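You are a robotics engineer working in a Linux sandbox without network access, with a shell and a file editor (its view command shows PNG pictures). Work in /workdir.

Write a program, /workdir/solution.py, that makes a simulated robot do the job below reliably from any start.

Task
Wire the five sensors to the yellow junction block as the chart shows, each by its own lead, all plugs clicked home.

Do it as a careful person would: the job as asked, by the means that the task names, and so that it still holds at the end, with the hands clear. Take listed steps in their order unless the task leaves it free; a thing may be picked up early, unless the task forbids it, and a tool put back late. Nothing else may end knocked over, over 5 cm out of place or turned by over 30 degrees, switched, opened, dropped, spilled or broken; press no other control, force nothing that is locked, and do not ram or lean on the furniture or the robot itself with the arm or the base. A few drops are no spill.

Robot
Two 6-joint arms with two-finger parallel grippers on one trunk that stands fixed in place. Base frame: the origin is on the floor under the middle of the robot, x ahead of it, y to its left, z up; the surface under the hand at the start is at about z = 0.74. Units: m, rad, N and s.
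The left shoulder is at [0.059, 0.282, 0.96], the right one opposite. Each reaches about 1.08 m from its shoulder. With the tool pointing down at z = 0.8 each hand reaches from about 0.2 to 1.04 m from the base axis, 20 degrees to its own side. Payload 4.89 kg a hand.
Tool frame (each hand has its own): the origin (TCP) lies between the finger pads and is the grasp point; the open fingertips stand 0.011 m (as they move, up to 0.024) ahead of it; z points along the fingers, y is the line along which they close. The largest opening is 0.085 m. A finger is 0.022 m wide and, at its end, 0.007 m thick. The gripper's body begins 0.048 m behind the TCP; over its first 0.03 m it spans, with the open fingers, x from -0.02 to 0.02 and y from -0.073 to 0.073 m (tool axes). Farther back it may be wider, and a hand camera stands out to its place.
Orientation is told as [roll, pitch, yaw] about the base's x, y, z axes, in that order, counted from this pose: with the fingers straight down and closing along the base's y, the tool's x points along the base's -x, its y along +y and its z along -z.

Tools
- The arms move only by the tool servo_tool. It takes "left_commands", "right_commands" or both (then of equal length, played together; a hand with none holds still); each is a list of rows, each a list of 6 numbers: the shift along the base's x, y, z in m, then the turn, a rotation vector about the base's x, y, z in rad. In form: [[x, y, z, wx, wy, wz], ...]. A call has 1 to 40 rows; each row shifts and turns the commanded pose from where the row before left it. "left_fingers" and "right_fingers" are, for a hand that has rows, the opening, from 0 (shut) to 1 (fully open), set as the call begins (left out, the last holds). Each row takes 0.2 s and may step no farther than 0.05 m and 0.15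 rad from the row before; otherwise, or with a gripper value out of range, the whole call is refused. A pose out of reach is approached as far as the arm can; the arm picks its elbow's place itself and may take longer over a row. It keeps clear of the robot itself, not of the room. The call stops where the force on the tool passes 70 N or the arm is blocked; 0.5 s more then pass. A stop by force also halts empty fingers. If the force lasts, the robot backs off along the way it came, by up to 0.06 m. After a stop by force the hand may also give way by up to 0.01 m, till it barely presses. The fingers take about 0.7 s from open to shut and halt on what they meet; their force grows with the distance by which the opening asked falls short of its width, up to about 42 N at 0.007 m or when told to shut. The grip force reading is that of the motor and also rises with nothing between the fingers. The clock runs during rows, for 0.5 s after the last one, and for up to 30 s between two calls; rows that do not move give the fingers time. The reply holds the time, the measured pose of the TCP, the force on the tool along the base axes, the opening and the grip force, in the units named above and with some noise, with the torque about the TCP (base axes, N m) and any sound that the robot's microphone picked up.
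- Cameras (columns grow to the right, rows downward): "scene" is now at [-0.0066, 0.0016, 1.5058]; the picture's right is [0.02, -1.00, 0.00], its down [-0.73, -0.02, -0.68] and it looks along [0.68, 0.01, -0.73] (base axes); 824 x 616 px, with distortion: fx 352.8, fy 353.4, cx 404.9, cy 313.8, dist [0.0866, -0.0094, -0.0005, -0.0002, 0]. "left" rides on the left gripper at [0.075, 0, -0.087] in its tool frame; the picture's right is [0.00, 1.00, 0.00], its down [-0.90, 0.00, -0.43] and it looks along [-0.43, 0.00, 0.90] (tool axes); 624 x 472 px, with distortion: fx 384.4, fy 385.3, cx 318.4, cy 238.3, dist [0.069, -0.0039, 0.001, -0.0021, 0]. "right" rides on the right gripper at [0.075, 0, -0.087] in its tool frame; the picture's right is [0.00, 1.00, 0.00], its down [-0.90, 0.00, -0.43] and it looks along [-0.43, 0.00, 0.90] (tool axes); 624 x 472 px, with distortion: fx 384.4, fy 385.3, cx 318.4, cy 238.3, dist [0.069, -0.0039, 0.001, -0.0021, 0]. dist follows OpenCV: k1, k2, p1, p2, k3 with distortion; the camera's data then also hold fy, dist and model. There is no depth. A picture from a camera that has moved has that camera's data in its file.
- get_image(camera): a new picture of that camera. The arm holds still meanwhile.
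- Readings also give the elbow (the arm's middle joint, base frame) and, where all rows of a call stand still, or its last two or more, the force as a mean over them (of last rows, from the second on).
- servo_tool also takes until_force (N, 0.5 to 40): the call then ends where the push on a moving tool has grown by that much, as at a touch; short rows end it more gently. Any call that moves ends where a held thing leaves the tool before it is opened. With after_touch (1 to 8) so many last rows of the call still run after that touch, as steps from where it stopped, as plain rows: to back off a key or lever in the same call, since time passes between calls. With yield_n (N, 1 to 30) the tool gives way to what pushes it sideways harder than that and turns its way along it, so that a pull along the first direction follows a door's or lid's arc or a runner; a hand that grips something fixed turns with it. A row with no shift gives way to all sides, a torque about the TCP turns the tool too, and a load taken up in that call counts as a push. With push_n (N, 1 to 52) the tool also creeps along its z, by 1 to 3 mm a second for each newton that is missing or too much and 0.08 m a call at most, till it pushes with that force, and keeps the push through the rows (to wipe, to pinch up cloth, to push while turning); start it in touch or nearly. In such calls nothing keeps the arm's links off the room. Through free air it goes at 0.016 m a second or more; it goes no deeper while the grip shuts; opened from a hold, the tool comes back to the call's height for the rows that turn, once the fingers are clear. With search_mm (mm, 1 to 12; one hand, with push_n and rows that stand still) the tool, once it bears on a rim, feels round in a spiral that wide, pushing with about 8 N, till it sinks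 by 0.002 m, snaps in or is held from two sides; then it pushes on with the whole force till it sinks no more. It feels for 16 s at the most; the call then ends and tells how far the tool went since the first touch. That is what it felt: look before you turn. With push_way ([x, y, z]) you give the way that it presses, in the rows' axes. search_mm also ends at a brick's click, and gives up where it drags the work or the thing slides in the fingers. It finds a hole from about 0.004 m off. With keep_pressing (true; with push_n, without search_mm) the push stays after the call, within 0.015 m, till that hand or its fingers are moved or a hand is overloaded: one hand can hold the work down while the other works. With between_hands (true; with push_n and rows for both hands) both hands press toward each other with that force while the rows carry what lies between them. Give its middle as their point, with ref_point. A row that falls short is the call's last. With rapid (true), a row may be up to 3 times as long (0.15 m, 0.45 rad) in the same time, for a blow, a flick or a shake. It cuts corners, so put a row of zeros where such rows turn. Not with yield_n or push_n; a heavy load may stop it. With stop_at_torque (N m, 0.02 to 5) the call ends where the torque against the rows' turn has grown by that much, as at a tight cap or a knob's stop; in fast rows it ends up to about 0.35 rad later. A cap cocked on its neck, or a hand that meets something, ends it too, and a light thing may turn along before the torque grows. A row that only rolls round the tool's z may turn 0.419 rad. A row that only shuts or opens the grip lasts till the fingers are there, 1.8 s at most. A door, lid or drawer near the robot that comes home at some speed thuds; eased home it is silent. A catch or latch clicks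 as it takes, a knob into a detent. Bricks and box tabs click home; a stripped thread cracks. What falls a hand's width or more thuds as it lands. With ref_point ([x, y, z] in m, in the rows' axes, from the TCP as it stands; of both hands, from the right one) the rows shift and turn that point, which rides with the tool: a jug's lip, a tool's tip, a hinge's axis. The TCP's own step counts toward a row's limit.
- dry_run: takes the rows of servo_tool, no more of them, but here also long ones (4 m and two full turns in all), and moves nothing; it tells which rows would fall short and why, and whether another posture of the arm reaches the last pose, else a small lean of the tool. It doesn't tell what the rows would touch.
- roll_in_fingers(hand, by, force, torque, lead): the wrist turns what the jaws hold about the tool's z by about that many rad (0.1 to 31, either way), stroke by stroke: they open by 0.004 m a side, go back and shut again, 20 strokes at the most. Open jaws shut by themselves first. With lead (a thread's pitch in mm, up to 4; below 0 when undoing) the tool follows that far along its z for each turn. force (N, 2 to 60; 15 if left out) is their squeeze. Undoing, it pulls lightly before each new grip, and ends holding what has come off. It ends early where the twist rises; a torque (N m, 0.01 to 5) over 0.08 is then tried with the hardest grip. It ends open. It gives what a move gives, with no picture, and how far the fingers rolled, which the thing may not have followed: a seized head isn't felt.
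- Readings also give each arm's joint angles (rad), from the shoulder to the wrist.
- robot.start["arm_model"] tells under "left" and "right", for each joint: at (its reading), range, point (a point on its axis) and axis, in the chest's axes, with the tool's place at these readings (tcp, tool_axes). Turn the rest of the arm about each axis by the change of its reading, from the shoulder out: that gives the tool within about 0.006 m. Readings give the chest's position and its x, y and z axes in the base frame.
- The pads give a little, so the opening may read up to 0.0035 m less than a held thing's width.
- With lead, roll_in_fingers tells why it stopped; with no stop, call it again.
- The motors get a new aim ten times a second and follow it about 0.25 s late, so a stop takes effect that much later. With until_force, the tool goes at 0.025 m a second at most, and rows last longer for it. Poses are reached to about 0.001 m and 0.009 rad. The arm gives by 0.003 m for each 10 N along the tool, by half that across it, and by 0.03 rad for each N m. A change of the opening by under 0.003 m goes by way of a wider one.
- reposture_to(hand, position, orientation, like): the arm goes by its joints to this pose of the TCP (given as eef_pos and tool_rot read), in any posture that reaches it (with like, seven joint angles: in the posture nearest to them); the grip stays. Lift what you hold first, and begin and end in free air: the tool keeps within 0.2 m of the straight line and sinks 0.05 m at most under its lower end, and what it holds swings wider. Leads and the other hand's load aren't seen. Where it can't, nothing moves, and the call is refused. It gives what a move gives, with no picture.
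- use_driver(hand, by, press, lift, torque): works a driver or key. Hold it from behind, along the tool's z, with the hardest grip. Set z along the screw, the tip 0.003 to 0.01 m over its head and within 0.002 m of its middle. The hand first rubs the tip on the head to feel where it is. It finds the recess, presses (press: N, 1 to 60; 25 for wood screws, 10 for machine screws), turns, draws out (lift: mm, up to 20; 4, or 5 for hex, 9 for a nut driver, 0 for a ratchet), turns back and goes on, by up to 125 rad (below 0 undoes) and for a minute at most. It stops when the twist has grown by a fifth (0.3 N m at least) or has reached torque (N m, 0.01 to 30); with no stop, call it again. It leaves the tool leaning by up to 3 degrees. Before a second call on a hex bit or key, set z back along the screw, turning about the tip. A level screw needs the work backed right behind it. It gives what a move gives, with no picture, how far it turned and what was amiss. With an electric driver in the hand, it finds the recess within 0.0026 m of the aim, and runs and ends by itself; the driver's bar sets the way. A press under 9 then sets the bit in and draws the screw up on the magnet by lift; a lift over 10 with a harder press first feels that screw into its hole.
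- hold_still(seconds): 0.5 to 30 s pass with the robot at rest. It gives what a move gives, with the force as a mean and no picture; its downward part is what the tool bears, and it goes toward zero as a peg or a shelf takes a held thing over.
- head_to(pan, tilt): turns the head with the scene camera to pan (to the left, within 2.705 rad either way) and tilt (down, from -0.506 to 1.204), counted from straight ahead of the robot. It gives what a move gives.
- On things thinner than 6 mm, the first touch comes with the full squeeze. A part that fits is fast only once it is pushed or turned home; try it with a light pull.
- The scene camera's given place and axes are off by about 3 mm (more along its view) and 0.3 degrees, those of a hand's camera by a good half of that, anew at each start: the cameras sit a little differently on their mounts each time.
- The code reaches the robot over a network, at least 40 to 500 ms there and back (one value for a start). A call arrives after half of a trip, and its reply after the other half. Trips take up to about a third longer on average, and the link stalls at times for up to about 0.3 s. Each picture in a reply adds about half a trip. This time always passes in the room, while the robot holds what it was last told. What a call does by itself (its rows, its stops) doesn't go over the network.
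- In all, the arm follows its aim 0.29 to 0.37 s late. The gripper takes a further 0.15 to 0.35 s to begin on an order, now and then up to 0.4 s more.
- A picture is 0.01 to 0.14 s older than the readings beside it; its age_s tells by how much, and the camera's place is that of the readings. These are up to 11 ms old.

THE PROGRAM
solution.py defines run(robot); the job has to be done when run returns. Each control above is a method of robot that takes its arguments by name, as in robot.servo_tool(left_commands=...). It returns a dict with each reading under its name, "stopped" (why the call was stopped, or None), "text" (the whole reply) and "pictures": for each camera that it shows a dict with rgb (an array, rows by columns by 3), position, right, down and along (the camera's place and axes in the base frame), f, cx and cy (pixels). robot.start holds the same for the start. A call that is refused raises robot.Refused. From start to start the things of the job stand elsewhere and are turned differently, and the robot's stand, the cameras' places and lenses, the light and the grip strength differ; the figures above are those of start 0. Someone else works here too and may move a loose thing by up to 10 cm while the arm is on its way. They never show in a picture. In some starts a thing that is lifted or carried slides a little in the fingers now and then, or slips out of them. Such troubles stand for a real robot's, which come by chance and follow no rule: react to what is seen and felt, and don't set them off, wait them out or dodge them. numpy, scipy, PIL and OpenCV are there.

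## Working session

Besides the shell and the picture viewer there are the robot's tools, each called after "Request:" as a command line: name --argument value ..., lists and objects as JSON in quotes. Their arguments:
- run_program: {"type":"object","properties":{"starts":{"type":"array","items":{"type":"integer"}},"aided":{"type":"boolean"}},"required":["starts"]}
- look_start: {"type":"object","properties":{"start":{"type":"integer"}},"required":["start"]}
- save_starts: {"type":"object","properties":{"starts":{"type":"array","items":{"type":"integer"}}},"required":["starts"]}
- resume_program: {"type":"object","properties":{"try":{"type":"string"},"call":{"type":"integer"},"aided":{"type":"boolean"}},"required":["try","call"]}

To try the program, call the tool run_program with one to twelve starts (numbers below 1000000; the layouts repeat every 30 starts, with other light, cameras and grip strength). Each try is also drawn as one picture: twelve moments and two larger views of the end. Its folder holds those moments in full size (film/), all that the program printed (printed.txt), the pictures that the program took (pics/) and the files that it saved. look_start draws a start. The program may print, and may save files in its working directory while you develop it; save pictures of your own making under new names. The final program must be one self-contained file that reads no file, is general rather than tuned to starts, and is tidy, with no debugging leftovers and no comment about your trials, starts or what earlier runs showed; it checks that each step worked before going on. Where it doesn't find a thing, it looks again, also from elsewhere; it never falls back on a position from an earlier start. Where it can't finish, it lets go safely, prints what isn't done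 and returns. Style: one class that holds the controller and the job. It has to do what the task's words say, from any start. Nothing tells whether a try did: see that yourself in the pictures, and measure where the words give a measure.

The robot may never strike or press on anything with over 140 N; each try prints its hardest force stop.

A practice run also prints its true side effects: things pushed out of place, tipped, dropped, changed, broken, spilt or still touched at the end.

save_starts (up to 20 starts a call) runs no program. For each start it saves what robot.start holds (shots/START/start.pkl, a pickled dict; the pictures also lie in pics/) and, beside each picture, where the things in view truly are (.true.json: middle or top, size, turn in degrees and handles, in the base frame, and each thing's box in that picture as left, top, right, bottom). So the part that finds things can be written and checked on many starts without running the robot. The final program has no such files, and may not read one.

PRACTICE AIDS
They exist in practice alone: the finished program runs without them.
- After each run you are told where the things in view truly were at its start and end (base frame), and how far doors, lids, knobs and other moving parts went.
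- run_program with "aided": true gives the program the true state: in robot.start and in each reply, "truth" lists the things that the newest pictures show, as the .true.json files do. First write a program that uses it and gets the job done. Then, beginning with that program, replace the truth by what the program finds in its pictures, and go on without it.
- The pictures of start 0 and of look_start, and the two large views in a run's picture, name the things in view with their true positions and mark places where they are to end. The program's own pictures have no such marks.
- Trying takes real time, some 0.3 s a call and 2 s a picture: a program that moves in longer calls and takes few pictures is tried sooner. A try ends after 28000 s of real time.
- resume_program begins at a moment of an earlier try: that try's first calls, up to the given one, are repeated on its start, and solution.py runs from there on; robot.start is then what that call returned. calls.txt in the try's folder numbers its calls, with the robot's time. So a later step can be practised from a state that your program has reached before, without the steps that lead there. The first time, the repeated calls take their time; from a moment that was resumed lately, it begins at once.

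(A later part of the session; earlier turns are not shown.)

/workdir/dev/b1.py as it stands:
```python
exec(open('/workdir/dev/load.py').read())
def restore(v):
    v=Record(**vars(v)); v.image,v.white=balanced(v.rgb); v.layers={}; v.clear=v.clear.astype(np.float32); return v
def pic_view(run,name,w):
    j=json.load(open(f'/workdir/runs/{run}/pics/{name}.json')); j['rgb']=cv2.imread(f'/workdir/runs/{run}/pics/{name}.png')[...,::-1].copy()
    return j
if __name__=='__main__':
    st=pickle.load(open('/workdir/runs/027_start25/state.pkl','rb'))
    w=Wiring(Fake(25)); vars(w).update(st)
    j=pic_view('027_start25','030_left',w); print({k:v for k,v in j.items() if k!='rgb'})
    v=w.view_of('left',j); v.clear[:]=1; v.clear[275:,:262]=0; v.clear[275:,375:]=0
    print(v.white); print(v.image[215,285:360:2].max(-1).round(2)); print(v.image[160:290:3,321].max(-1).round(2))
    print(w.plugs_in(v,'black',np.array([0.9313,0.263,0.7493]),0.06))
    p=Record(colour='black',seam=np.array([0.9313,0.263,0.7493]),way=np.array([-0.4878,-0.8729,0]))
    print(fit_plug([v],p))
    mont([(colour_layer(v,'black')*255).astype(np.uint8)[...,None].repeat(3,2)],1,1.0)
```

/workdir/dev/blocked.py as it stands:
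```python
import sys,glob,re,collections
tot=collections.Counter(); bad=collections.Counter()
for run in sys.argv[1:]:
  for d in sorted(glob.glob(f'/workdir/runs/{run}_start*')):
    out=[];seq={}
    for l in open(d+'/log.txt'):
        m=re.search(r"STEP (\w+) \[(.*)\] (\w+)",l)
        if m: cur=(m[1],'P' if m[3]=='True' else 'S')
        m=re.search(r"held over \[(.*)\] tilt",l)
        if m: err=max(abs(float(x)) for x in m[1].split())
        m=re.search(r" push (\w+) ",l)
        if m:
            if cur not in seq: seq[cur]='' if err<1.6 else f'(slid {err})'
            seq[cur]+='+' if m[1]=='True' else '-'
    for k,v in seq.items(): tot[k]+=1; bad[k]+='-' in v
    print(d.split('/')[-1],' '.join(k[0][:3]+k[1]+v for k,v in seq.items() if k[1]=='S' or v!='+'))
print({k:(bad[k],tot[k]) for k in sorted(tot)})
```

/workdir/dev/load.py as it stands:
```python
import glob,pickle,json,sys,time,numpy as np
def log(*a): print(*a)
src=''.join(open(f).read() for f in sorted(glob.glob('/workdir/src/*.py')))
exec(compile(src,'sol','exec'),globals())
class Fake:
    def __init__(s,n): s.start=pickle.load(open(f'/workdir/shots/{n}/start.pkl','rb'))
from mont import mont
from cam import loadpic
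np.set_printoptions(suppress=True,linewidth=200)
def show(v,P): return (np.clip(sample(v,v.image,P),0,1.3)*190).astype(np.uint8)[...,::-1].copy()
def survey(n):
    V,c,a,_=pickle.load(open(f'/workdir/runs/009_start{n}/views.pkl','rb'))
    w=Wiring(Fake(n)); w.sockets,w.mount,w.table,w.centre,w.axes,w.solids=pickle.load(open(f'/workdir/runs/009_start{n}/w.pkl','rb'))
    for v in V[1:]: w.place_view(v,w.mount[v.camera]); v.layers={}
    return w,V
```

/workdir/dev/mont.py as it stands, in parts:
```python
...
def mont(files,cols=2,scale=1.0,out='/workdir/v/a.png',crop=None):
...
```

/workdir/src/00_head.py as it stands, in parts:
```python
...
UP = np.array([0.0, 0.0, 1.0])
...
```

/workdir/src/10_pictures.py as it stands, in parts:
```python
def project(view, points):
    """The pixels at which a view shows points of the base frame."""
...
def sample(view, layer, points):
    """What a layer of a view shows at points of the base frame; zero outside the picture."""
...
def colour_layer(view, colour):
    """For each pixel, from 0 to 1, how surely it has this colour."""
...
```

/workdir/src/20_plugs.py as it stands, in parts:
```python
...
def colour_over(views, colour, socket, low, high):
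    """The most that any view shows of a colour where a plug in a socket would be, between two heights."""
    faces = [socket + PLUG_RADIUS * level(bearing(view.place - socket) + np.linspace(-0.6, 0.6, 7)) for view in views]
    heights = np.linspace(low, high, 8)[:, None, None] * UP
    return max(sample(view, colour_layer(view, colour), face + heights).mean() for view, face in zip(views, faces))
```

Request:
run_program --starts '[120,122,123,124,125,126,127,128,130,131,135,141]' --aided true

```text
start 120: the program ran to its end; ended at 902 s after 353 calls; force stops 0; side effects: none; picture: runs/029_start120/film.png
truly, at the start (base frame, m): green lead middle [0.666, 0.263, 0.743]; green plug middle [0.606, 0.153, 0.747], turned 155.0 degrees; green plug middle [0.65, 0.133, 0.747], turned -24.0 degrees; orange lead middle [0.733, -0.331, 0.743]; orange plug middle [0.723, -0.202, 0.747], turned -6.0 degrees; orange plug middle [0.771, -0.208, 0.747], turned -6.0 degrees; black lead middle [0.933, 0.364, 0.743]; black plug middle [0.868, 0.254, 0.747], turned 160.0 degrees; black plug middle [0.913, 0.237, 0.747], turned -20.0 degrees; blue lead middle [0.574, -0.32, 0.743]; blue plug middle [0.626, -0.202, 0.747], turned -35.0 degrees; blue plug middle [0.666, -0.23, 0.747], turned -34.0 degrees; red lead middle [0.769, 0.327, 0.743]; red plug middle [0.691, 0.225, 0.747], turned 153.0 degrees; red plug middle [0.734, 0.203, 0.747], turned -27.0 degrees
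truly, at the end (base frame, m): green lead middle [0.802, 0.019, 0.816]; green plug middle [0.85, 0.112, 0.819], turned 94.0 degrees; green plug middle [0.716, -0.056, 0.789], turned 8.0 degrees; orange lead middle [0.79, 0.019, 0.84]; orange plug middle [0.85, 0.056, 0.819], turned 117.0 degrees; orange plug middle [0.717, 0.112, 0.789], turned 25.0 degrees; black lead middle [0.801, -0.082, 0.809]; black plug middle [0.85, 0.0, 0.819], turned 93.0 degrees; black plug middle [0.716, -0.112, 0.789], turned -9.0 degrees; blue lead middle [0.813, 0.033, 0.836]; blue plug middle [0.716, 0.056, 0.789], turned 90.0 degrees; blue plug middle [0.85, -0.056, 0.819], turned 99.0 degrees; red lead middle [0.829, -0.001, 0.848]; red plug middle [0.85, -0.112, 0.819], turned 109.0 degrees; red plug middle [0.717, 0.0, 0.789], turned 175.0 degrees
Setback: the orange plug has slipped out of the left hand.
Done: all five leads are connected.
plugged 10 t 902.4

start 122: the program ran to its end; ended at 855 s after 337 calls; force stops 0; side effects: none; picture: runs/029_start122/film.png
truly, at the start (base frame, m): green lead middle [0.657, 0.176, 0.744]; green plug middle [0.628, 0.049, 0.747], turned 3.0 degrees; green plug middle [0.676, 0.051, 0.747], turned 4.0 degrees; orange lead middle [0.766, -0.334, 0.746]; orange plug middle [0.811, -0.213, 0.747], turned 149.0 degrees; orange plug middle [0.851, -0.24, 0.747], turned 147.0 degrees; black lead middle [0.965, 0.308, 0.743]; black plug middle [0.875, 0.216, 0.747], turned 146.0 degrees; black plug middle [0.915, 0.19, 0.747], turned -33.0 degrees; blue lead middle [0.712, -0.354, 0.743]; blue plug middle [0.635, -0.252, 0.747], turned 26.0 degrees; blue plug middle [0.677, -0.231, 0.747], turned -157.0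 degrees; red lead middle [0.73, 0.277, 0.743]; red plug middle [0.668, 0.164, 0.747], turned 161.0 degrees; red plug middle [0.713, 0.149, 0.747], turned -18.0 degrees
truly, at the end (base frame, m): green lead middle [0.884, -0.064, 0.846]; green plug middle [0.766, -0.106, 0.789], turned -12.0 degrees; green plug middle [0.9, 0.062, 0.819], turned 95.0 degrees; orange lead middle [0.833, -0.027, 0.823]; orange plug middle [0.9, 0.006, 0.819], turned 39.0 degrees; orange plug middle [0.766, 0.062, 0.789], turned 32.0 degrees; black lead middle [0.879, -0.143, 0.822]; black plug middle [0.9, -0.05, 0.819], turned 110.0 degrees; black plug middle [0.766, -0.162, 0.789], turned -36.0 degrees; blue lead middle [0.868, 0.004, 0.838]; blue plug middle [0.9, -0.106, 0.819], turned 87.0 degrees; blue plug middle [0.766, 0.006, 0.789], turned -99.0 degrees; red lead middle [0.863, -0.053, 0.869]; red plug middle [0.9, -0.162, 0.819], turned 161.0 degrees; red plug middle [0.766, -0.05, 0.789], turned 174.0 degrees
Setback: the green plug did not click home.
Done: all five leads are connected.
plugged 10 t 855.3

start 123: the program ran to its end; ended at 1130 s after 410 calls; force stops 0; side effects: none; picture: runs/029_start123/film.png
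truly, at the start (base frame, m): green lead middle [0.575, 0.355, 0.744]; green plug middle [0.514, 0.241, 0.747], turned -14.0 degrees; green plug middle [0.565, 0.227, 0.747], turned -19.0 degrees; orange lead middle [0.677, -0.284, 0.743]; orange plug middle [0.677, -0.155, 0.747], turned -11.0 degrees; orange plug middle [0.725, -0.164, 0.747], turned -10.0 degrees; black lead middle [0.777, 0.357, 0.743]; black plug middle [0.7, 0.254, 0.747], turned 153.0 degrees; black plug middle [0.743, 0.233, 0.747], turned -26.0 degrees; blue lead middle [0.511, -0.268, 0.743]; blue plug middle [0.537, -0.142, 0.747], turned -23.0 degrees; blue plug middle [0.582, -0.16, 0.747], turned 157.0 degrees; red lead middle [0.582, 0.434, 0.745]; red plug middle [0.617, 0.308, 0.747], turned -156.0 degrees; red plug middle [0.659, 0.334, 0.748], turned -139.0 degrees
truly, at the end (base frame, m): green lead middle [0.697, 0.081, 0.832]; green plug middle [0.75, 0.163, 0.819], turned -40.0 degrees; green plug middle [0.616, -0.006, 0.789], turned -148.0 degrees; orange lead middle [0.688, 0.07, 0.828]; orange plug middle [0.75, 0.106, 0.819], turned 84.0 degrees; orange plug middle [0.616, 0.162, 0.789], turned 34.0 degrees; black lead middle [0.697, -0.02, 0.809]; black plug middle [0.75, 0.05, 0.819], turned 90.0 degrees; black plug middle [0.617, -0.061, 0.789], turned 13.0 degrees; blue lead middle [0.738, 0.089, 0.832]; blue plug middle [0.616, 0.106, 0.789], turned 176.0 degrees; blue plug middle [0.75, -0.005, 0.819], turned 81.0 degrees; red lead middle [0.707, 0.052, 0.838]; red plug middle [0.75, -0.062, 0.819], turned 161.0 degrees; red plug middle [0.616, 0.05, 0.789], turned 171.0 degrees
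Setback: the green plug did not click home.
Setback: the green plug has shifted in the fingers.
Setback: the green plug did not click home.
Done: all five leads are connected.
plugged 10 t 1130.0

start 124: the program ran to its end; ended at 899 s after 332 calls; force stops 0; side effects: none; picture: runs/029_start124/film.png
truly, at the start (base frame, m): green lead middle [0.501, 0.326, 0.743]; green plug middle [0.49, 0.198, 0.747], turned -175.0 degrees; green plug middle [0.538, 0.203, 0.747], turned 6.0 degrees; orange lead middle [0.766, -0.306, 0.743]; orange plug middle [0.732, -0.182, 0.747], turned 5.0 degrees; orange plug middle [0.78, -0.178, 0.747], turned 5.0 degrees; black lead middle [0.767, 0.402, 0.744]; black plug middle [0.784, 0.28, 0.747], turned -160.0 degrees; black plug middle [0.831, 0.285, 0.747], turned 19.0 degrees; blue lead middle [0.516, -0.198, 0.743]; blue plug middle [0.481, -0.074, 0.747], turned 5.0 degrees; blue plug middle [0.529, -0.07, 0.747], turned -175.0 degrees; red lead middle [0.699, 0.365, 0.746]; red plug middle [0.668, 0.24, 0.747], turned -4.0 degrees; red plug middle [0.714, 0.24, 0.747], turned -1.0 degrees; wiring chart middle [0.988, -0.02, 0.873], turned -96.0 degrees
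truly, at the end (base frame, m): green lead middle [0.735, 0.04, 0.833]; green plug middle [0.616, -0.006, 0.789], turned 50.0 degrees; green plug middle [0.75, 0.162, 0.819], turned 89.0 degrees; orange lead middle [0.688, 0.087, 0.803]; orange plug middle [0.616, 0.163, 0.789], turned 45.0 degrees; orange plug middle [0.75, 0.106, 0.819], turned 141.0 degrees; black lead middle [0.654, 0.035, 0.827]; black plug middle [0.616, -0.062, 0.789], turned 176.0 degrees; black plug middle [0.75, 0.05, 0.819], turned 104.0 degrees; blue lead middle [0.709, 0.087, 0.817]; blue plug middle [0.75, -0.006, 0.819], turned 83.0 degrees; blue plug middle [0.616, 0.106, 0.789], turned -154.0 degrees; red lead middle [0.727, 0.046, 0.844]; red plug middle [0.617, 0.05, 0.789], turned 165.0 degrees; red plug middle [0.75, -0.062, 0.819], turned -7.0 degrees
Done: all five leads are connected.
plugged 10 t 898.9

start 125: the program ran to its end; ended at 895 s after 337 calls; force stops 0; side effects: none; picture: runs/029_start125/film.png
truly, at the start (base frame, m): green lead middle [0.672, 0.23, 0.743]; green plug middle [0.676, 0.102, 0.747], turned -168.0 degrees; green plug middle [0.723, 0.112, 0.747], turned 13.0 degrees; orange lead middle [0.916, -0.436, 0.743]; orange plug middle [0.87, -0.316, 0.747], turned 11.0 degrees; orange plug middle [0.917, -0.308, 0.747], turned 11.0 degrees; black lead middle [0.906, 0.249, 0.743]; black plug middle [0.864, 0.128, 0.747], turned 171.0 degrees; black plug middle [0.912, 0.121, 0.747], turned -8.0 degrees; blue lead middle [0.679, -0.466, 0.743]; blue plug middle [0.732, -0.349, 0.747], turned -35.0 degrees; blue plug middle [0.772, -0.377, 0.747], turned 145.0 degrees; red lead middle [0.793, 0.234, 0.743]; red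 plug middle [0.766, 0.109, 0.747], turned 179.0 degrees; red plug middle [0.814, 0.108, 0.747], turned -1.0 degrees
truly, at the end (base frame, m): green lead middle [0.884, -0.116, 0.848]; green plug middle [0.766, -0.156, 0.789], turned 24.0 degrees; green plug middle [0.901, 0.011, 0.819], turned 81.0 degrees; orange lead middle [0.833, -0.062, 0.805]; orange plug middle [0.766, 0.012, 0.789], turned 34.0 degrees; orange plug middle [0.9, -0.044, 0.819], turned 114.0 degrees; black lead middle [0.852, -0.186, 0.817]; black plug middle [0.9, -0.101, 0.819], turned 112.0 degrees; black plug middle [0.765, -0.212, 0.789], turned -7.0 degrees; blue lead middle [0.867, -0.053, 0.843]; blue plug middle [0.766, -0.044, 0.789], turned 133.0 degrees; blue plug middle [0.9, -0.155, 0.819], turned 86.0 degrees; red lead middle [0.838, -0.128, 0.811]; red plug middle [0.767, -0.1, 0.789], turned -164.0 degrees; red plug middle [0.9, -0.211, 0.819], turned 132.0 degrees
Done: all five leads are connected.
plugged 10 t 895.0

start 126: the program ran to its end; ended at 1027 s after 383 calls; force stops 0; side effects: none; picture: runs/029_start126/film.png
truly, at the start (base frame, m): green lead middle [0.541, 0.281, 0.743]; green plug middle [0.474, 0.171, 0.747], turned -21.0 degrees; green plug middle [0.518, 0.154, 0.747], turned -21.0 degrees; orange lead middle [0.611, -0.425, 0.743]; orange plug middle [0.652, -0.303, 0.747], turned -29.0 degrees; orange plug middle [0.694, -0.327, 0.747], turned -29.0 degrees; black lead middle [0.766, 0.242, 0.743]; black plug middle [0.713, 0.125, 0.747], turned 166.0 degrees; black plug middle [0.76, 0.114, 0.747], turned -13.0 degrees; blue lead middle [0.41, -0.33, 0.743]; blue plug middle [0.435, -0.204, 0.747],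 turned -23.0 degrees; blue plug middle [0.48, -0.222, 0.747], turned -23.0 degrees; red lead middle [0.612, 0.261, 0.743]; red plug middle [0.57, 0.14, 0.747], turned 172.0 degrees; red plug middle [0.618, 0.133, 0.747], turned -7.0 degrees; wiring chart middle [0.887, -0.228, 0.873], turned -95.0 degrees
truly, at the end (base frame, m): green lead middle [0.652, -0.091, 0.853]; green plug middle [0.7, 0.012, 0.819], turned 97.0 degrees; green plug middle [0.566, -0.156, 0.789], turned -39.0 degrees; orange lead middle [0.634, -0.083, 0.84]; orange plug middle [0.7, -0.044, 0.819], turned 68.0 degrees; orange plug middle [0.567, 0.013, 0.789], turned 19.0 degrees; black lead middle [0.68, -0.192, 0.823]; black plug middle [0.566, -0.212, 0.789], turned 56.0 degrees; black plug middle [0.7, -0.1, 0.819], turned 95.0 degrees; blue lead middle [0.669, -0.063, 0.851]; blue plug middle [0.566, -0.044, 0.789], turned 162.0 degrees; blue plug middle [0.7, -0.156, 0.819], turned -90.0 degrees; red lead middle [0.679, -0.113, 0.822]; red plug middle [0.7, -0.212, 0.819], turned 77.0 degrees; red plug middle [0.566, -0.1, 0.789], turned 151.0 degrees
Setback: the black plug has slipped out of the left hand.
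Setback: the orange plug did not click home.
Setback: the blue plug has slipped out of the right hand.
Done: all five leads are connected.
plugged 10 t 1026.4

start 127: the program ran to its end; ended at 914 s after 322 calls; force stops 0; side effects: none; picture: runs/029_start127/film.png
truly, at the start (base frame, m): green lead middle [0.479, 0.361, 0.743]; green plug middle [0.497, 0.234, 0.747], turned -162.0 degrees; green plug middle [0.542, 0.25, 0.747], turned 19.0 degrees; orange lead middle [0.634, -0.271, 0.743]; orange plug middle [0.682, -0.152, 0.747], turned -33.0 degrees; orange plug middle [0.722, -0.178, 0.747], turned -32.0 degrees; black lead middle [0.701, 0.313, 0.743]; black plug middle [0.715, 0.188, 0.747], turned -177.0 degrees; black plug middle [0.762, 0.197, 0.747], turned 19.0 degrees; blue lead middle [0.485, -0.317, 0.743]; blue plug middle [0.531, -0.197, 0.747], turned -32.0 degrees; blue plug middle [0.572, -0.223, 0.747], turned 148.0 degrees; red lead middle [0.68, 0.395, 0.745]; red plug middle [0.587, 0.311, 0.747], turned 149.0 degrees; red plug middle [0.665, 0.255, 0.748], turned 177.0 degrees; wiring chart middle [0.944, 0.073, 0.873], turned -73.0 degrees
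truly, at the end (base frame, m): green lead middle [0.727, -0.01, 0.855]; green plug middle [0.617, -0.057, 0.789], turned 16.0 degrees; green plug middle [0.75, 0.112, 0.819], turned 102.0 degrees; orange lead middle [0.684, 0.023, 0.831]; orange plug middle [0.75, 0.056, 0.819], turned 52.0 degrees; orange plug middle [0.617, 0.113, 0.789], turned 51.0 degrees; black lead middle [0.7, -0.081, 0.808]; black plug middle [0.75, 0.0, 0.819], turned 96.0 degrees; black plug middle [0.616, -0.112, 0.789], turned -14.0 degrees; blue lead middle [0.702, 0.027, 0.819]; blue plug middle [0.75, -0.056, 0.819], turned 91.0 degrees; blue plug middle [0.616, 0.056, 0.789], turned -159.0 degrees; red lead middle [0.732, -0.014, 0.816]; red plug middle [0.75, -0.112, 0.819], turned 78.0 degrees; red plug middle [0.616, 0.0, 0.789], turned 131.0 degrees
Done: all five leads are connected.
plugged 10 t 914.1

start 128: the program ran to its end; ended at 1121 s after 389 calls; force stops 0; side effects: none; picture: runs/029_start128/film.png
truly, at the start (base frame, m): green lead middle [0.584, 0.153, 0.743]; green plug middle [0.535, 0.037, 0.747], turned 161.0 degrees; green plug middle [0.581, 0.022, 0.747], turned -18.0 degrees; orange lead middle [0.678, -0.381, 0.743]; orange plug middle [0.72, -0.258, 0.747], turned -34.0 degrees; orange plug middle [0.76, -0.285, 0.747], turned -34.0 degrees; black lead middle [0.824, 0.196, 0.743]; black plug middle [0.755, 0.087, 0.747], turned 158.0 degrees; black plug middle [0.8, 0.07, 0.747], turned -22.0 degrees; blue lead middle [0.582, -0.463, 0.743]; blue plug middle [0.605, -0.336, 0.747], turned -21.0 degrees; blue plug middle [0.65, -0.354, 0.747], turned 159.0 degrees; red lead middle [0.654, 0.226, 0.743]; red plug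 middle [0.612, 0.105, 0.747], turned 171.0 degrees; red plug middle [0.659, 0.098, 0.747], turned -8.0 degrees
truly, at the end (base frame, m): green lead middle [0.747, -0.08, 0.81]; green plug middle [0.799, 0.011, 0.819], turned 80.0 degrees; green plug middle [0.667, -0.156, 0.789], turned 16.0 degrees; orange lead middle [0.729, -0.081, 0.844]; orange plug middle [0.8, -0.044, 0.819], turned 75.0 degrees; orange plug middle [0.666, 0.012, 0.789], turned 32.0 degrees; black lead middle [0.759, -0.198, 0.815]; black plug middle [0.8, -0.101, 0.819], turned 106.0 degrees; black plug middle [0.666, -0.212, 0.789], turned -48.0 degrees; blue lead middle [0.785, -0.057, 0.835]; blue plug middle [0.666, -0.044, 0.789], turned -169.0 degrees; blue plug middle [0.8, -0.155, 0.819], turned 100.0 degrees; red lead middle [0.78, -0.113, 0.817]; red plug middle [0.8, -0.212, 0.819], turned 72.0 degrees; red plug middle [0.666, -0.1, 0.789], turned 146.0 degrees
Setback: the blue plug has slipped out of the left hand.
Setback: the green plug did not click home.
Done: all five leads are connected.
plugged 10 t 1120.7

start 130: the program ran to its end; ended at 910 s after 332 calls; force stops 0; side effects: none; picture: runs/029_start130/film.png
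truly, at the start (base frame, m): green lead middle [0.658, 0.286, 0.744]; green plug middle [0.57, 0.188, 0.747], turned 148.0 degrees; green plug middle [0.617, 0.168, 0.747], turned -33.0 degrees; orange lead middle [0.701, -0.382, 0.743]; orange plug middle [0.682, -0.255, 0.747], turned -2.0 degrees; orange plug middle [0.73, -0.256, 0.747], turned -2.0 degrees; black lead middle [0.778, 0.265, 0.743]; black plug middle [0.743, 0.142, 0.747], turned 174.0 degrees; black plug middle [0.791, 0.137, 0.747], turned -5.0 degrees; blue lead middle [0.604, -0.28, 0.743]; blue plug middle [0.541, -0.168, 0.747], turned 19.0 degrees; blue plug middle [0.586, -0.153, 0.747], turned -162.0 degrees; red lead middle [0.684, 0.304, 0.746]; red plug middle [0.659, 0.182, 0.748], turned -10.0 degrees; red plug middle [0.702, 0.174, 0.747], turned -1.0 degrees
truly, at the end (base frame, m): green lead middle [0.775, -0.05, 0.846]; green plug middle [0.8, 0.062, 0.819], turned -85.0 degrees; green plug middle [0.666, -0.106, 0.789], turned -157.0 degrees; orange lead middle [0.739, -0.026, 0.822]; orange plug middle [0.8, 0.005, 0.819], turned 67.0 degrees; orange plug middle [0.667, 0.063, 0.789], turned 32.0 degrees; black lead middle [0.735, -0.097, 0.808]; black plug middle [0.8, -0.05, 0.819], turned 96.0 degrees; black plug middle [0.666, -0.162, 0.789], turned 77.0 degrees; blue lead middle [0.75, -0.029, 0.811]; blue plug middle [0.8, -0.106, 0.819], turned 86.0 degrees; blue plug middle [0.666, 0.006, 0.789], turned -160.0 degrees; red lead middle [0.779, -0.051, 0.851]; red plug middle [0.8, -0.161, 0.819], turned 78.0 degrees; red plug middle [0.666, -0.05, 0.789], turned -165.0 degrees
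Done: all five leads are connected.
plugged 10 t 910.1

start 131: the program ran to its end; ended at 918 s after 336 calls; force stops 0; side effects: none; picture: runs/029_start131/film.png
truly, at the start (base frame, m): green lead middle [0.7, 0.368, 0.743]; green plug middle [0.652, 0.249, 0.747], turned 168.0 degrees; green plug middle [0.7, 0.24, 0.747], turned -11.0 degrees; orange lead middle [0.867, -0.315, 0.743]; orange plug middle [0.821, -0.195, 0.747], turned 11.0 degrees; orange plug middle [0.868, -0.187, 0.747], turned 11.0 degrees; black lead middle [0.982, 0.344, 0.743]; black plug middle [0.912, 0.236, 0.747], turned 157.0 degrees; black plug middle [0.956, 0.218, 0.747], turned -22.0 degrees; blue lead middle [0.699, -0.353, 0.743]; blue plug middle [0.713, -0.225, 0.747], turned -17.0 degrees; blue plug middle [0.759, -0.239, 0.747], turned 163.0 degrees; red lead middle [0.791, 0.381, 0.743]; red plug middle [0.797, 0.253, 0.747], turned -166.0 degrees; red plug middle [0.844, 0.265, 0.747], turned 14.0 degrees
truly, at the end (base frame, m): green lead middle [0.877, -0.015, 0.848]; green plug middle [0.766, -0.056, 0.789], turned 29.0 degrees; green plug middle [0.9, 0.112, 0.819], turned 95.0 degrees; orange lead middle [0.829, 0.041, 0.806]; orange plug middle [0.767, 0.113, 0.789], turned 34.0 degrees; orange plug middle [0.9, 0.056, 0.819], turned 111.0 degrees; black lead middle [0.849, -0.074, 0.808]; black plug middle [0.9, 0.0, 0.819], turned 112.0 degrees; black plug middle [0.766, -0.112, 0.789], turned 17.0 degrees; blue lead middle [0.875, 0.046, 0.838]; blue plug middle [0.766, 0.056, 0.789], turned 138.0 degrees; blue plug middle [0.9, -0.055, 0.819], turned 80.0 degrees; red lead middle [0.88, -0.002, 0.849]; red plug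 middle [0.9, -0.112, 0.819], turned 122.0 degrees; red plug middle [0.766, 0.0, 0.789], turned -180.0 degrees
Done: all five leads are connected.
plugged 10 t 917.4

start 135: the program ran to its end; ended at 1133 s after 370 calls; force stops 0; side effects: none; picture: runs/029_start135/film.png
truly, at the start (base frame, m): green lead middle [0.661, 0.257, 0.743]; green plug middle [0.579, 0.159, 0.747], turned 150.0 degrees; green plug middle [0.621, 0.136, 0.747], turned -29.0 degrees; orange lead middle [0.899, -0.387, 0.743]; orange plug middle [0.884, -0.259, 0.747], turned -4.0 degrees; orange plug middle [0.932, -0.263, 0.747], turned -4.0 degrees; black lead middle [0.825, 0.256, 0.744]; black plug middle [0.801, 0.129, 0.747], turned 177.0 degrees; black plug middle [0.844, 0.131, 0.747], turned 179.0 degrees; blue lead middle [0.603, -0.295, 0.743]; blue plug middle [0.595, -0.167, 0.747], turned -7.0 degrees; blue plug middle [0.642, -0.173, 0.747], turned 173.0 degrees; red lead middle [0.792, 0.281, 0.744]; red plug middle [0.709, 0.184, 0.747], turned 152.0 degrees; red plug middle [0.735, 0.169, 0.747], turned -37.0 degrees
truly, at the end (base frame, m): green lead middle [0.835, -0.06, 0.83]; green plug middle [0.716, -0.106, 0.789], turned 20.0 degrees; green plug middle [0.85, 0.062, 0.819], turned 95.0 degrees; orange lead middle [0.789, -0.009, 0.804]; orange plug middle [0.716, 0.062, 0.789], turned 35.0 degrees; orange plug middle [0.851, 0.005, 0.819], turned 110.0 degrees; black lead middle [0.757, -0.067, 0.827]; black plug middle [0.716, -0.162, 0.789], turned 162.0 degrees; black plug middle [0.85, -0.05, 0.819], turned 132.0 degrees; blue lead middle [0.815, -0.003, 0.83]; blue plug middle [0.85, -0.106, 0.819], turned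 79.0 degrees; blue plug middle [0.716, 0.006, 0.789], turned -146.0 degrees; red lead middle [0.821, -0.048, 0.84]; red plug middle [0.716, -0.05, 0.789], turned 2.0 degrees; red plug middle [0.85, -0.162, 0.819], turned -70.0 degrees
Setback: the red plug is not where it was.
Setback: the orange plug was not gripped well.
Done: all five leads are connected.
plugged 10 t 1132.7

start 141: the program ran to its end; ended at 1407 s after 525 calls; force stops 0; side effects: none; picture: runs/029_start141/film.png
truly, at the start (base frame, m): green lead middle [0.527, 0.347, 0.743]; green plug middle [0.572, 0.227, 0.747], turned -149.0 degrees; green plug middle [0.613, 0.252, 0.747], turned 32.0 degrees; orange lead middle [0.854, -0.301, 0.743]; orange plug middle [0.791, -0.189, 0.747], turned 19.0 degrees; orange plug middle [0.836, -0.174, 0.747], turned 19.0 degrees; black lead middle [0.827, 0.439, 0.743]; black plug middle [0.786, 0.318, 0.747], turned 172.0 degrees; black plug middle [0.834, 0.311, 0.747], turned -8.0 degrees; blue lead middle [0.72, -0.322, 0.743]; blue plug middle [0.647, -0.216, 0.747], turned 24.0 degrees; blue plug middle [0.691, -0.197, 0.747], turned -156.0 degrees; red lead middle [0.659, 0.384, 0.743]; red plug middle [0.69, 0.259, 0.747], turned -156.0 degrees; red plug middle [0.734, 0.279, 0.747], turned 25.0 degrees
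truly, at the end (base frame, m): green lead middle [0.756, 0.057, 0.831]; green plug middle [0.8, 0.162, 0.819], turned 85.0 degrees; green plug middle [0.667, -0.006, 0.789], turned -39.0 degrees; orange lead middle [0.73, 0.091, 0.806]; orange plug middle [0.667, 0.162, 0.789], turned 47.0 degrees; orange plug middle [0.799, 0.105, 0.819], turned 128.0 degrees; black lead middle [0.746, -0.02, 0.809]; black plug middle [0.8, 0.05, 0.819], turned 82.0 degrees; black plug middle [0.666, -0.062, 0.789], turned 20.0 degrees; blue lead middle [0.784, 0.094, 0.835]; blue plug middle [0.8, -0.006, 0.819], turned 89.0 degrees; blue plug middle [0.667, 0.106, 0.789], turned -145.0 degrees; red lead middle [0.753, 0.016, 0.807]; red plug middle [0.8, -0.062, 0.819], turned 71.0 degrees; red plug middle [0.666, 0.05, 0.789], turned -109.0 degrees
Setback: the red plug did not click home.
Setback: the red plug did not click home.
Setback: the red plug has shifted in the fingers.
Setback: the red plug has slipped out of the right hand.
Setback: the red plug has slipped out of the right hand.
Setback: the hanging red plug is not seen clearly.
Setback: the hanging red plug is out of reach.
Setback: the green plug has slipped out of the left hand.
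Done: all five leads are connected.
plugged 10 t 1407.1
```

```bash
cd /workdir; python dev/blocked.py 029; for d in runs/029_*; do grep INSPECT $d/log.txt | tr '\n' ' '; done; echo; grep -nE "face|touch|push|searched|TROUBLE|STEP|held|hang|take|grip|!" runs/029_start141/log.txt | sed -E 's/ +/ /g' | cut -c1-150 | awk '/red/{f=1} f' | head -70; grep -E "face|touch|push|searched|TROUBLE|held over|FETCH" runs/029_start123/log.txt | sed -E 's/ +/ /g' | cut -c1-110 | tail -32
```

```text
029_start120 blaS(slid 1.8)+ oraS+ bluS+ bluP(slid 1.8)+ redS+ greS+
029_start122 blaS+ oraS+ bluS+ greS-+ redS+
029_start123 blaS+ blaP(slid 2.5)+ oraS+ bluS+ redS+ greS--+
029_start124 oraS+ bluS+ greS+ blaS+ blaP(slid 1.6)+ redS+
029_start125 blaS(slid 2.7)+ oraS+ oraP(slid 1.9)+ bluS(slid 2.2)+ bluP(slid 2.1)+ greS+ redS+
029_start126 redS+ blaS+ oraS-+ bluS+ greS+
029_start127 redS+ blaS(slid 2.5)+ oraS+ bluS+ greS(slid 1.7)+
029_start128 redS+ blaS+ oraS+ bluS+ greS-+
029_start130 blaS(slid 2.2)+ oraS+ bluS+ redS+ greS+
029_start131 blaS+ oraS+ bluS+ redS+ redP(slid 1.8)+ greS(slid 1.7)+
029_start135 oraS+ bluS+ greS+ blaS+ redS+
029_start141 blaS(slid 1.6)+ blaP(slid 2.4)+ oraS+ bluS+ redS++ redP(slid 14.2)--+ greS+
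{('black', 'P'): (0, 12), ('black', 'S'): (0, 12), ('blue', 'P'): (0, 12), ('blue', 'S'): (0, 12), ('green', 'P'): (0, 12), ('green', 'S'): (3, 12), ('orange', 'P'): (0, 12), ('orange', 'S'): (1, 12), ('red', 'P'): (1, 12), ('red', 'S'): (0, 12)}
 896.5 c352 INSPECT [] 0.9283  849.4 c336 INSPECT [] 0.9429 1122.2 c409 INSPECT [] 0.9279  891.5 c331 INSPECT [] 0.9596  888.8 c336 INSPECT [] 0.9745 1021.7 c382 INSPECT [] 0.7173  906.4 c321 INSPECT [] 0.9065 1114.2 c388 INSPECT [] 0.806  903.6 c331 INSPECT [] 0.69  911.0 c335 INSPECT [] 0.9014 1085.5 c360 INSPECT [('sensor', 1)] 0.3409 1400.8 c524 INSPECT [] 0.6989 
100: 565.7 c212 grip left 0.0151 22.1 {colour=red seam=[-0.0006 -0. 0.0266] way=[ 0.5735 -0. 0.8192] sound=True failures=0}
101: 565.7 c213 held grip [ 0.6 -0.2 0.8] tilt 90.0 90 width 0.0151
102: 568.0 c214 STEP red ['left'] False
104: 602.0 c224 hang off [18. 34. -1.] err [ 0.5 -0.1 -0.1] tilt 2.1 2 doubt 0.0171
105: 602.0 c224 take 0.0 0.0763 0.0227 0.6 46.0
106: 614.7 c230 grip right 0.0149 21.7 {colour=red seam=[0.0048 0. 0.0231] way=[ 0.7221 -0. 0.6918] sound=True failures=0}
107: 614.7 c231 held grip [ 0.7 0.3 -0.8] tilt 2.1 2 width 0.0149
108: 616.5 c232 STEP red ['left', 'right'] False
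111: 631.0 c239 held over [ 0.4 -0.2 0. ] tilt 0.2 1 width 0.0149
112: 635.5 c241 touch 0.0022 [ 1.4 0.7 -0.8]
113: 639.6 c242 searched True 0.0126 [ 0.8 -0.2 1.8]
114: 642.9 c243 push True 0.0128 [-0.5 0.2 2.9] [0.001 0.0007]
116: 659.8 c251 STEP red ['left'] True
118: 676.3 c259 held over [ 1.9 0.4 14.2] tilt 0.1 26 width 0.0144
119: 679.9 c261 touch -0.0092 [ 0.3 -0.9 0.4]
120: 688.2 c262 searched False 0.0179 [ 1. -0.1 2.8]
121: 692.9 c264 push False 0.0178 [ 0.3 -0.2 1.3] [-0.0036 0.0025]
122: 695.7 c265 TROUBLE the red plug did not click home 
123: 695.7 c265 STEP red ['left'] True
125: 701.8 c271 held over [-10.1 -0.7 6.3] tilt 0.2 71 width 0.0144
126: 707.0 c273 face 0.0039
133: 736.0 c287 touch 0.0169 [0.5 0.8 2.8]
134: 739.4 c288 push False 0.018 [1.3 0.7 0.8] [-0.0001 0.0008]
135: 742.2 c289 TROUBLE the red plug did not click home 
136: 742.2 c289 STEP red ['left'] True
138: 747.3 c294 held over [-10.2 0.1 7.5] tilt 0.2 70 width 0.0144
139: 752.5 c296 face 0.0047
140: 755.6 c298 TROUBLE the red plug has shifted in the fingers 
141: 755.6 c298 STEP red ['left'] True
144: 777.6 c306 grip right 0.0153 21.9 {colour=red seam=[0.0032 0. 0.0257] way=[ 0.5778 -0. 0.8162] sound=True failures=0}
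145: 777.6 c307 held grip [ 0.7 -0.4 1.4] tilt 0.4 1 width 0.0153
146: 777.6 c308 ! ['heard: pop']
147: 783.4 c309 STEP red ['left', 'right'] False
151: 785.7 c311 ! stopped in row 9 (right hand): the held thing left the tool; the commanded pose is now the ['heard: thud']
152: 788.7 c311 TROUBLE the red plug has slipped out of the right hand 
154: 794.3 c312 STEP red ['left'] False
156: 833.9 c324 hang off [22. 11. -1.] err [-0.2 -1.5 2. ] tilt 16.6 16 doubt 0.0736
157: 833.9 c324 take 0.0 0.1118 0.0153 0.0 35.0
158: 844.1 c328 grip right 0.0149 22.2 {colour=red seam=[0.0029 0. 0.025 ] way=[0.5694 0. 0.8221] sound=True failures=0}
159: 844.1 c329 held grip [-1. -0.6 2.4] tilt 16.7 17 width 0.0149
160: 846.0 c330 STEP red ['left', 'right'] False
163: 846.0 c331 ! ['heard: thud']
165: 849.5 c332 ! stopped in row 1 (right hand): the held thing left the tool; the commanded pose is now the []
166: 850.9 c332 TROUBLE the red plug has slipped out of the right hand 
168: 856.5 c333 STEP red ['left'] False
170: 895.8 c345 hang off [17. 12. -2.] err [-2.3 -8.3 5.3] tilt 17.0 16 doubt 0.091
171: 900.2 c347 hang off [22. 18. -7.] err [ 1. -2.1 0.5] tilt 17.4 17 doubt 0.3494
172: 906.3 c349 hang off [22. 20. -8.] err [ 0.9 0.5 -0.6] tilt 17.2 17 doubt 0.2223
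173: 910.6 c351 hang off [22. 20. -8.] err [ 1.3 0.2 -0.3] tilt 16.9 17 doubt 0.0154
174: 910.6 c351 take -0.1 0.0582 0.0171 0.05 35.0
175: 920.0 c355 grip right 0.0148 21.9 {colour=red seam=[0.0032 0. 0.0252] way=[ 0.5729 -0. 0.8196] sound=True failures=0}
176: 920.0 c356 held grip [ 0. 0.2 -0.5] tilt 16.8 17 width 0.0148
177: 921.9 c357 STEP red ['left', 'right'] False
181: 952.0 c368 hang off [23. 9. 27.] err [-0.8 0.3 0.7] tilt 69.4 68 doubt 0.2628
182: 957.1 c370 hang off [23. 9. 27.] err [-1. 0.6 0.9] tilt 70.5 68 doubt 0.2635
183: 964.4 c372 hang off [24. 9. 27.] err [-0.7 0.4 0.7] tilt 69.4 68 doubt 0.219
184: 969.6 c374 hang off [24. 9. 27.] err [-0.6 0.5 0.7] tilt 69.5 68 doubt 0.2196
185: 974.9 c376 hang off [24. 9. 27.] err [-0.5 0.4 0.6] tilt 69.4 68 doubt 0.2205
186: 981.9 c378 hang off [24. 9. 27.] err [-0.8 0.5 0.8] tilt 69.9 68 doubt 0.1517
187: 987.6 c380 hang off [23. 9. 27.] err [-0.9 0.4 0.8] tilt 69.9 68 doubt 0.1522
188: 987.6 c380 TROUBLE the hanging red plug is not seen clearly 
190: 995.5 c381 STEP red ['right'] False
192:1032.8 c392 hang off [11. 19. 28.] err [-0.3 0.2 1.2] tilt 67.4 68 doubt 0.0186
193:1032.8 c392 TROUBLE the hanging red plug is out of reach 
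195:1040.5 c393 STEP red ['right'] False
197:1076.5 c405 hang off [ 22. -11. 26.] err [-0.2 -0.4 0.7] tilt 67.2 68 doubt 0.023
198:1076.5 c405 take 0.7 0.0369 0.0072 0.4728 35.0
199:1088.9 c409 grip left 0.0148 21.6 {colour=red seam=[ 0.0031 -0. 0.0258] way=[ 0.5738 -0. 0.819 ] sound=True failures=0}
200:1088.9 c410 held grip [ 0.2 -0. 0.2] tilt 67.2 67 width 0.0148
201:1091.8 c411 STEP red ['right', 'left'] False
 501.8 c179 touch 0.005 [ 0.1 0. -2.3]
 507.2 c180 push True 0.0137 [-5.4 -1.6 18.8] [0.0005 0.0004]
 545.2 c196 held over [-0.2 -0.4 0.8] tilt 0.3 1 width 0.0148
 551.3 c198 touch 0.0062 [ 1.2 -0.7 0. ]
 555.8 c199 push True 0.0119 [-1.9 0.4 0.7] [ 0.0005 -0.0002]
 591.2 c212 FETCH {cost=6.8946 plug={colour=red seam=[0.6615 0.3302 0.7479] way=[ 0.4907 -0.8713 0. ] swell=0.
 690.6 c247 held over [ 0.3 -0.3 0.3] tilt 0.2 1 width 0.0144
 696.7 c249 touch 0.0059 [-0.1 0.8 -0.5]
 701.4 c250 push True 0.0119 [-0.7 0.8 0.5] [ 0.0001 -0.0006]
 731.0 c261 held over [0.3 0.6 1.4] tilt 0.5 1 width 0.0149
 737.3 c263 touch 0.0058 [ 1. 0.3 -0.3]
 742.7 c264 push True 0.0187 [-0.6 2.8 18.6] [-0.0005 -0.0006]
 764.7 c272 FETCH {cost=3.2272 plug={colour=green seam=[0.5525 0.2365 0.7479] way=[-0.8353 -0.5498 0. ] swell=
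 853.4 c307 held over [ 0.2 -0.2 0.7] tilt 0.4 1 width 0.0149
 859.5 c309 touch 0.0061 [ 0.5 -1. 1.1]
 864.9 c310 push False 0.0185 [-2.8 -2.4 17.6] [ 0.0002 -0.0001]
 872.1 c314 TROUBLE the green plug did not click home 
 878.0 c319 held over [-6. 0.2 -7.3] tilt 0.2 3 width 0.0149
 883.7 c321 face 0.0059
 887.3 c323 TROUBLE the green plug has shifted in the fingers 
 956.3 c349 held over [-0.3 0.2 -0.2] tilt 0.2 0 width 0.0145
 960.6 c351 touch -0.0027 [-0.6 -0.4 2.2]
 974.1 c352 searched False 0.0073 [-0.6 1.3 4.2]
 982.2 c356 push False 0.0081 [-1.2 -0.8 5.2] [ 0.0006 -0.0006]
 989.3 c360 TROUBLE the green plug did not click home 
 995.1 c365 held over [-0.5 0.3 -1. ] tilt 0.4 1 width 0.0143
1000.8 c367 face 0.0017
1032.2 c381 touch 0.0064 [ 4.3 -0.7 -2.7]
1037.0 c382 push True 0.0125 [ 4.8 -1.6 -0.4] [ 0.0002 -0.0001]
1067.3 c393 held over [ 0.9 -0.1 0.3] tilt 0.1 1 width 0.0149
1073.5 c395 touch 0.0058 [1.1 0.3 1. ]
1078.2 c396 push True 0.0122 [ 0.7 -0.1 -0.5] [ 0.0006 -0.0001]
```

```bash
cd /workdir/dev; python - <<'EOF'
exec(open('/workdir/dev/b1.py').read().split("if __name__")[0])
s=pickle.load(open('/workdir/runs/029_start135/seats.pkl','rb'))[-1]
V=[restore(v) for v in s['views']]; ims=[]
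so=s['sockets']['sensor',1]
for v in V:
    p=project(v,so+0.02*UP).astype(int); im=cv2.copyMakeBorder(v.rgb[...,::-1],80,80,80,80,0)[p[1]:p[1]+160,p[0]:p[0]+160]
    l=cv2.copyMakeBorder((colour_layer(v,'orange')*255).astype(np.uint8),80,80,80,80,0)[p[1]:p[1]+160,p[0]:p[0]+160]
    ims+=[im,cv2.cvtColor(l,cv2.COLOR_GRAY2BGR)]
    print(colour_over([v],'orange',so,0.024,0.034),colour_over([v],'orange',so,0.014,0.017),v.white,sample(v,cv2.cvtColor(v.image,cv2.COLOR_RGB2HSV),so+np.array([[0,0,0.03],[0,0,0.025]])))
mont(ims,6,1.8)
EOF
tail -12 ../runs/029_start135/log.txt | cut -c1-200
```

```text
0.34087542 1.0 [141.60704 148.14023 144.80154] [[342.55432      0.74662954   0.9690722 ]
 [  6.502452     0.8534731    0.9741967 ]]
0.338415 0.9999948 [162.86145 170.26894 166.46361] [[342.26813      0.73481065   0.9640726 ]
 [  5.99726      0.8347703    0.979523  ]]
0.31366873 0.36776215 [174.90222 182.13264 179.54051] [[ 19.2801      0.7419257   0.6096886]
 [271.28915     0.4198245   0.3923996]]
1020.2 c339 STEP red ['left'] True
1020.2 c339   leaning left ('port', 2) 36.0 0.0119 0.1532
1038.5 c347   held over [ 0.2 -0.1  0.7] tilt 0.3 0 width 0.0146
1044.6 c349   touch 0.0055 [0.8 1.2 1. ]
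1049.6 c350   push True 0.0117 [1.1 0.  1.6] [0.0005 0.    ]
1062.4 c353   back None 0.19 True [0.  0.4 1. ] [0.01, -0.01, 0.03]
1085.5 c360 INSPECT [('sensor', 1)] 0.3409
1085.5 c360   leaning left ('sensor', 1) -2.0 0.0094 0.0732
1110.0 c366   grip left 0.0168 31.2 {colour=orange seam=[ 0.0035 -0.      0.0266] way=[0.572  0.     0.8202] sound=True failures=0}
1122.8 c368   back None 0.23 True [ 0.4 -0.4 -0.3] [0.01, 0.0, 0.01]
1122.8 c368 TROUBLE the orange plug was not gripped well 
1128.7 c369   back None 0.12 True [0.6 0.1 0.5] [-0.02, 0.01, 0.0]
```

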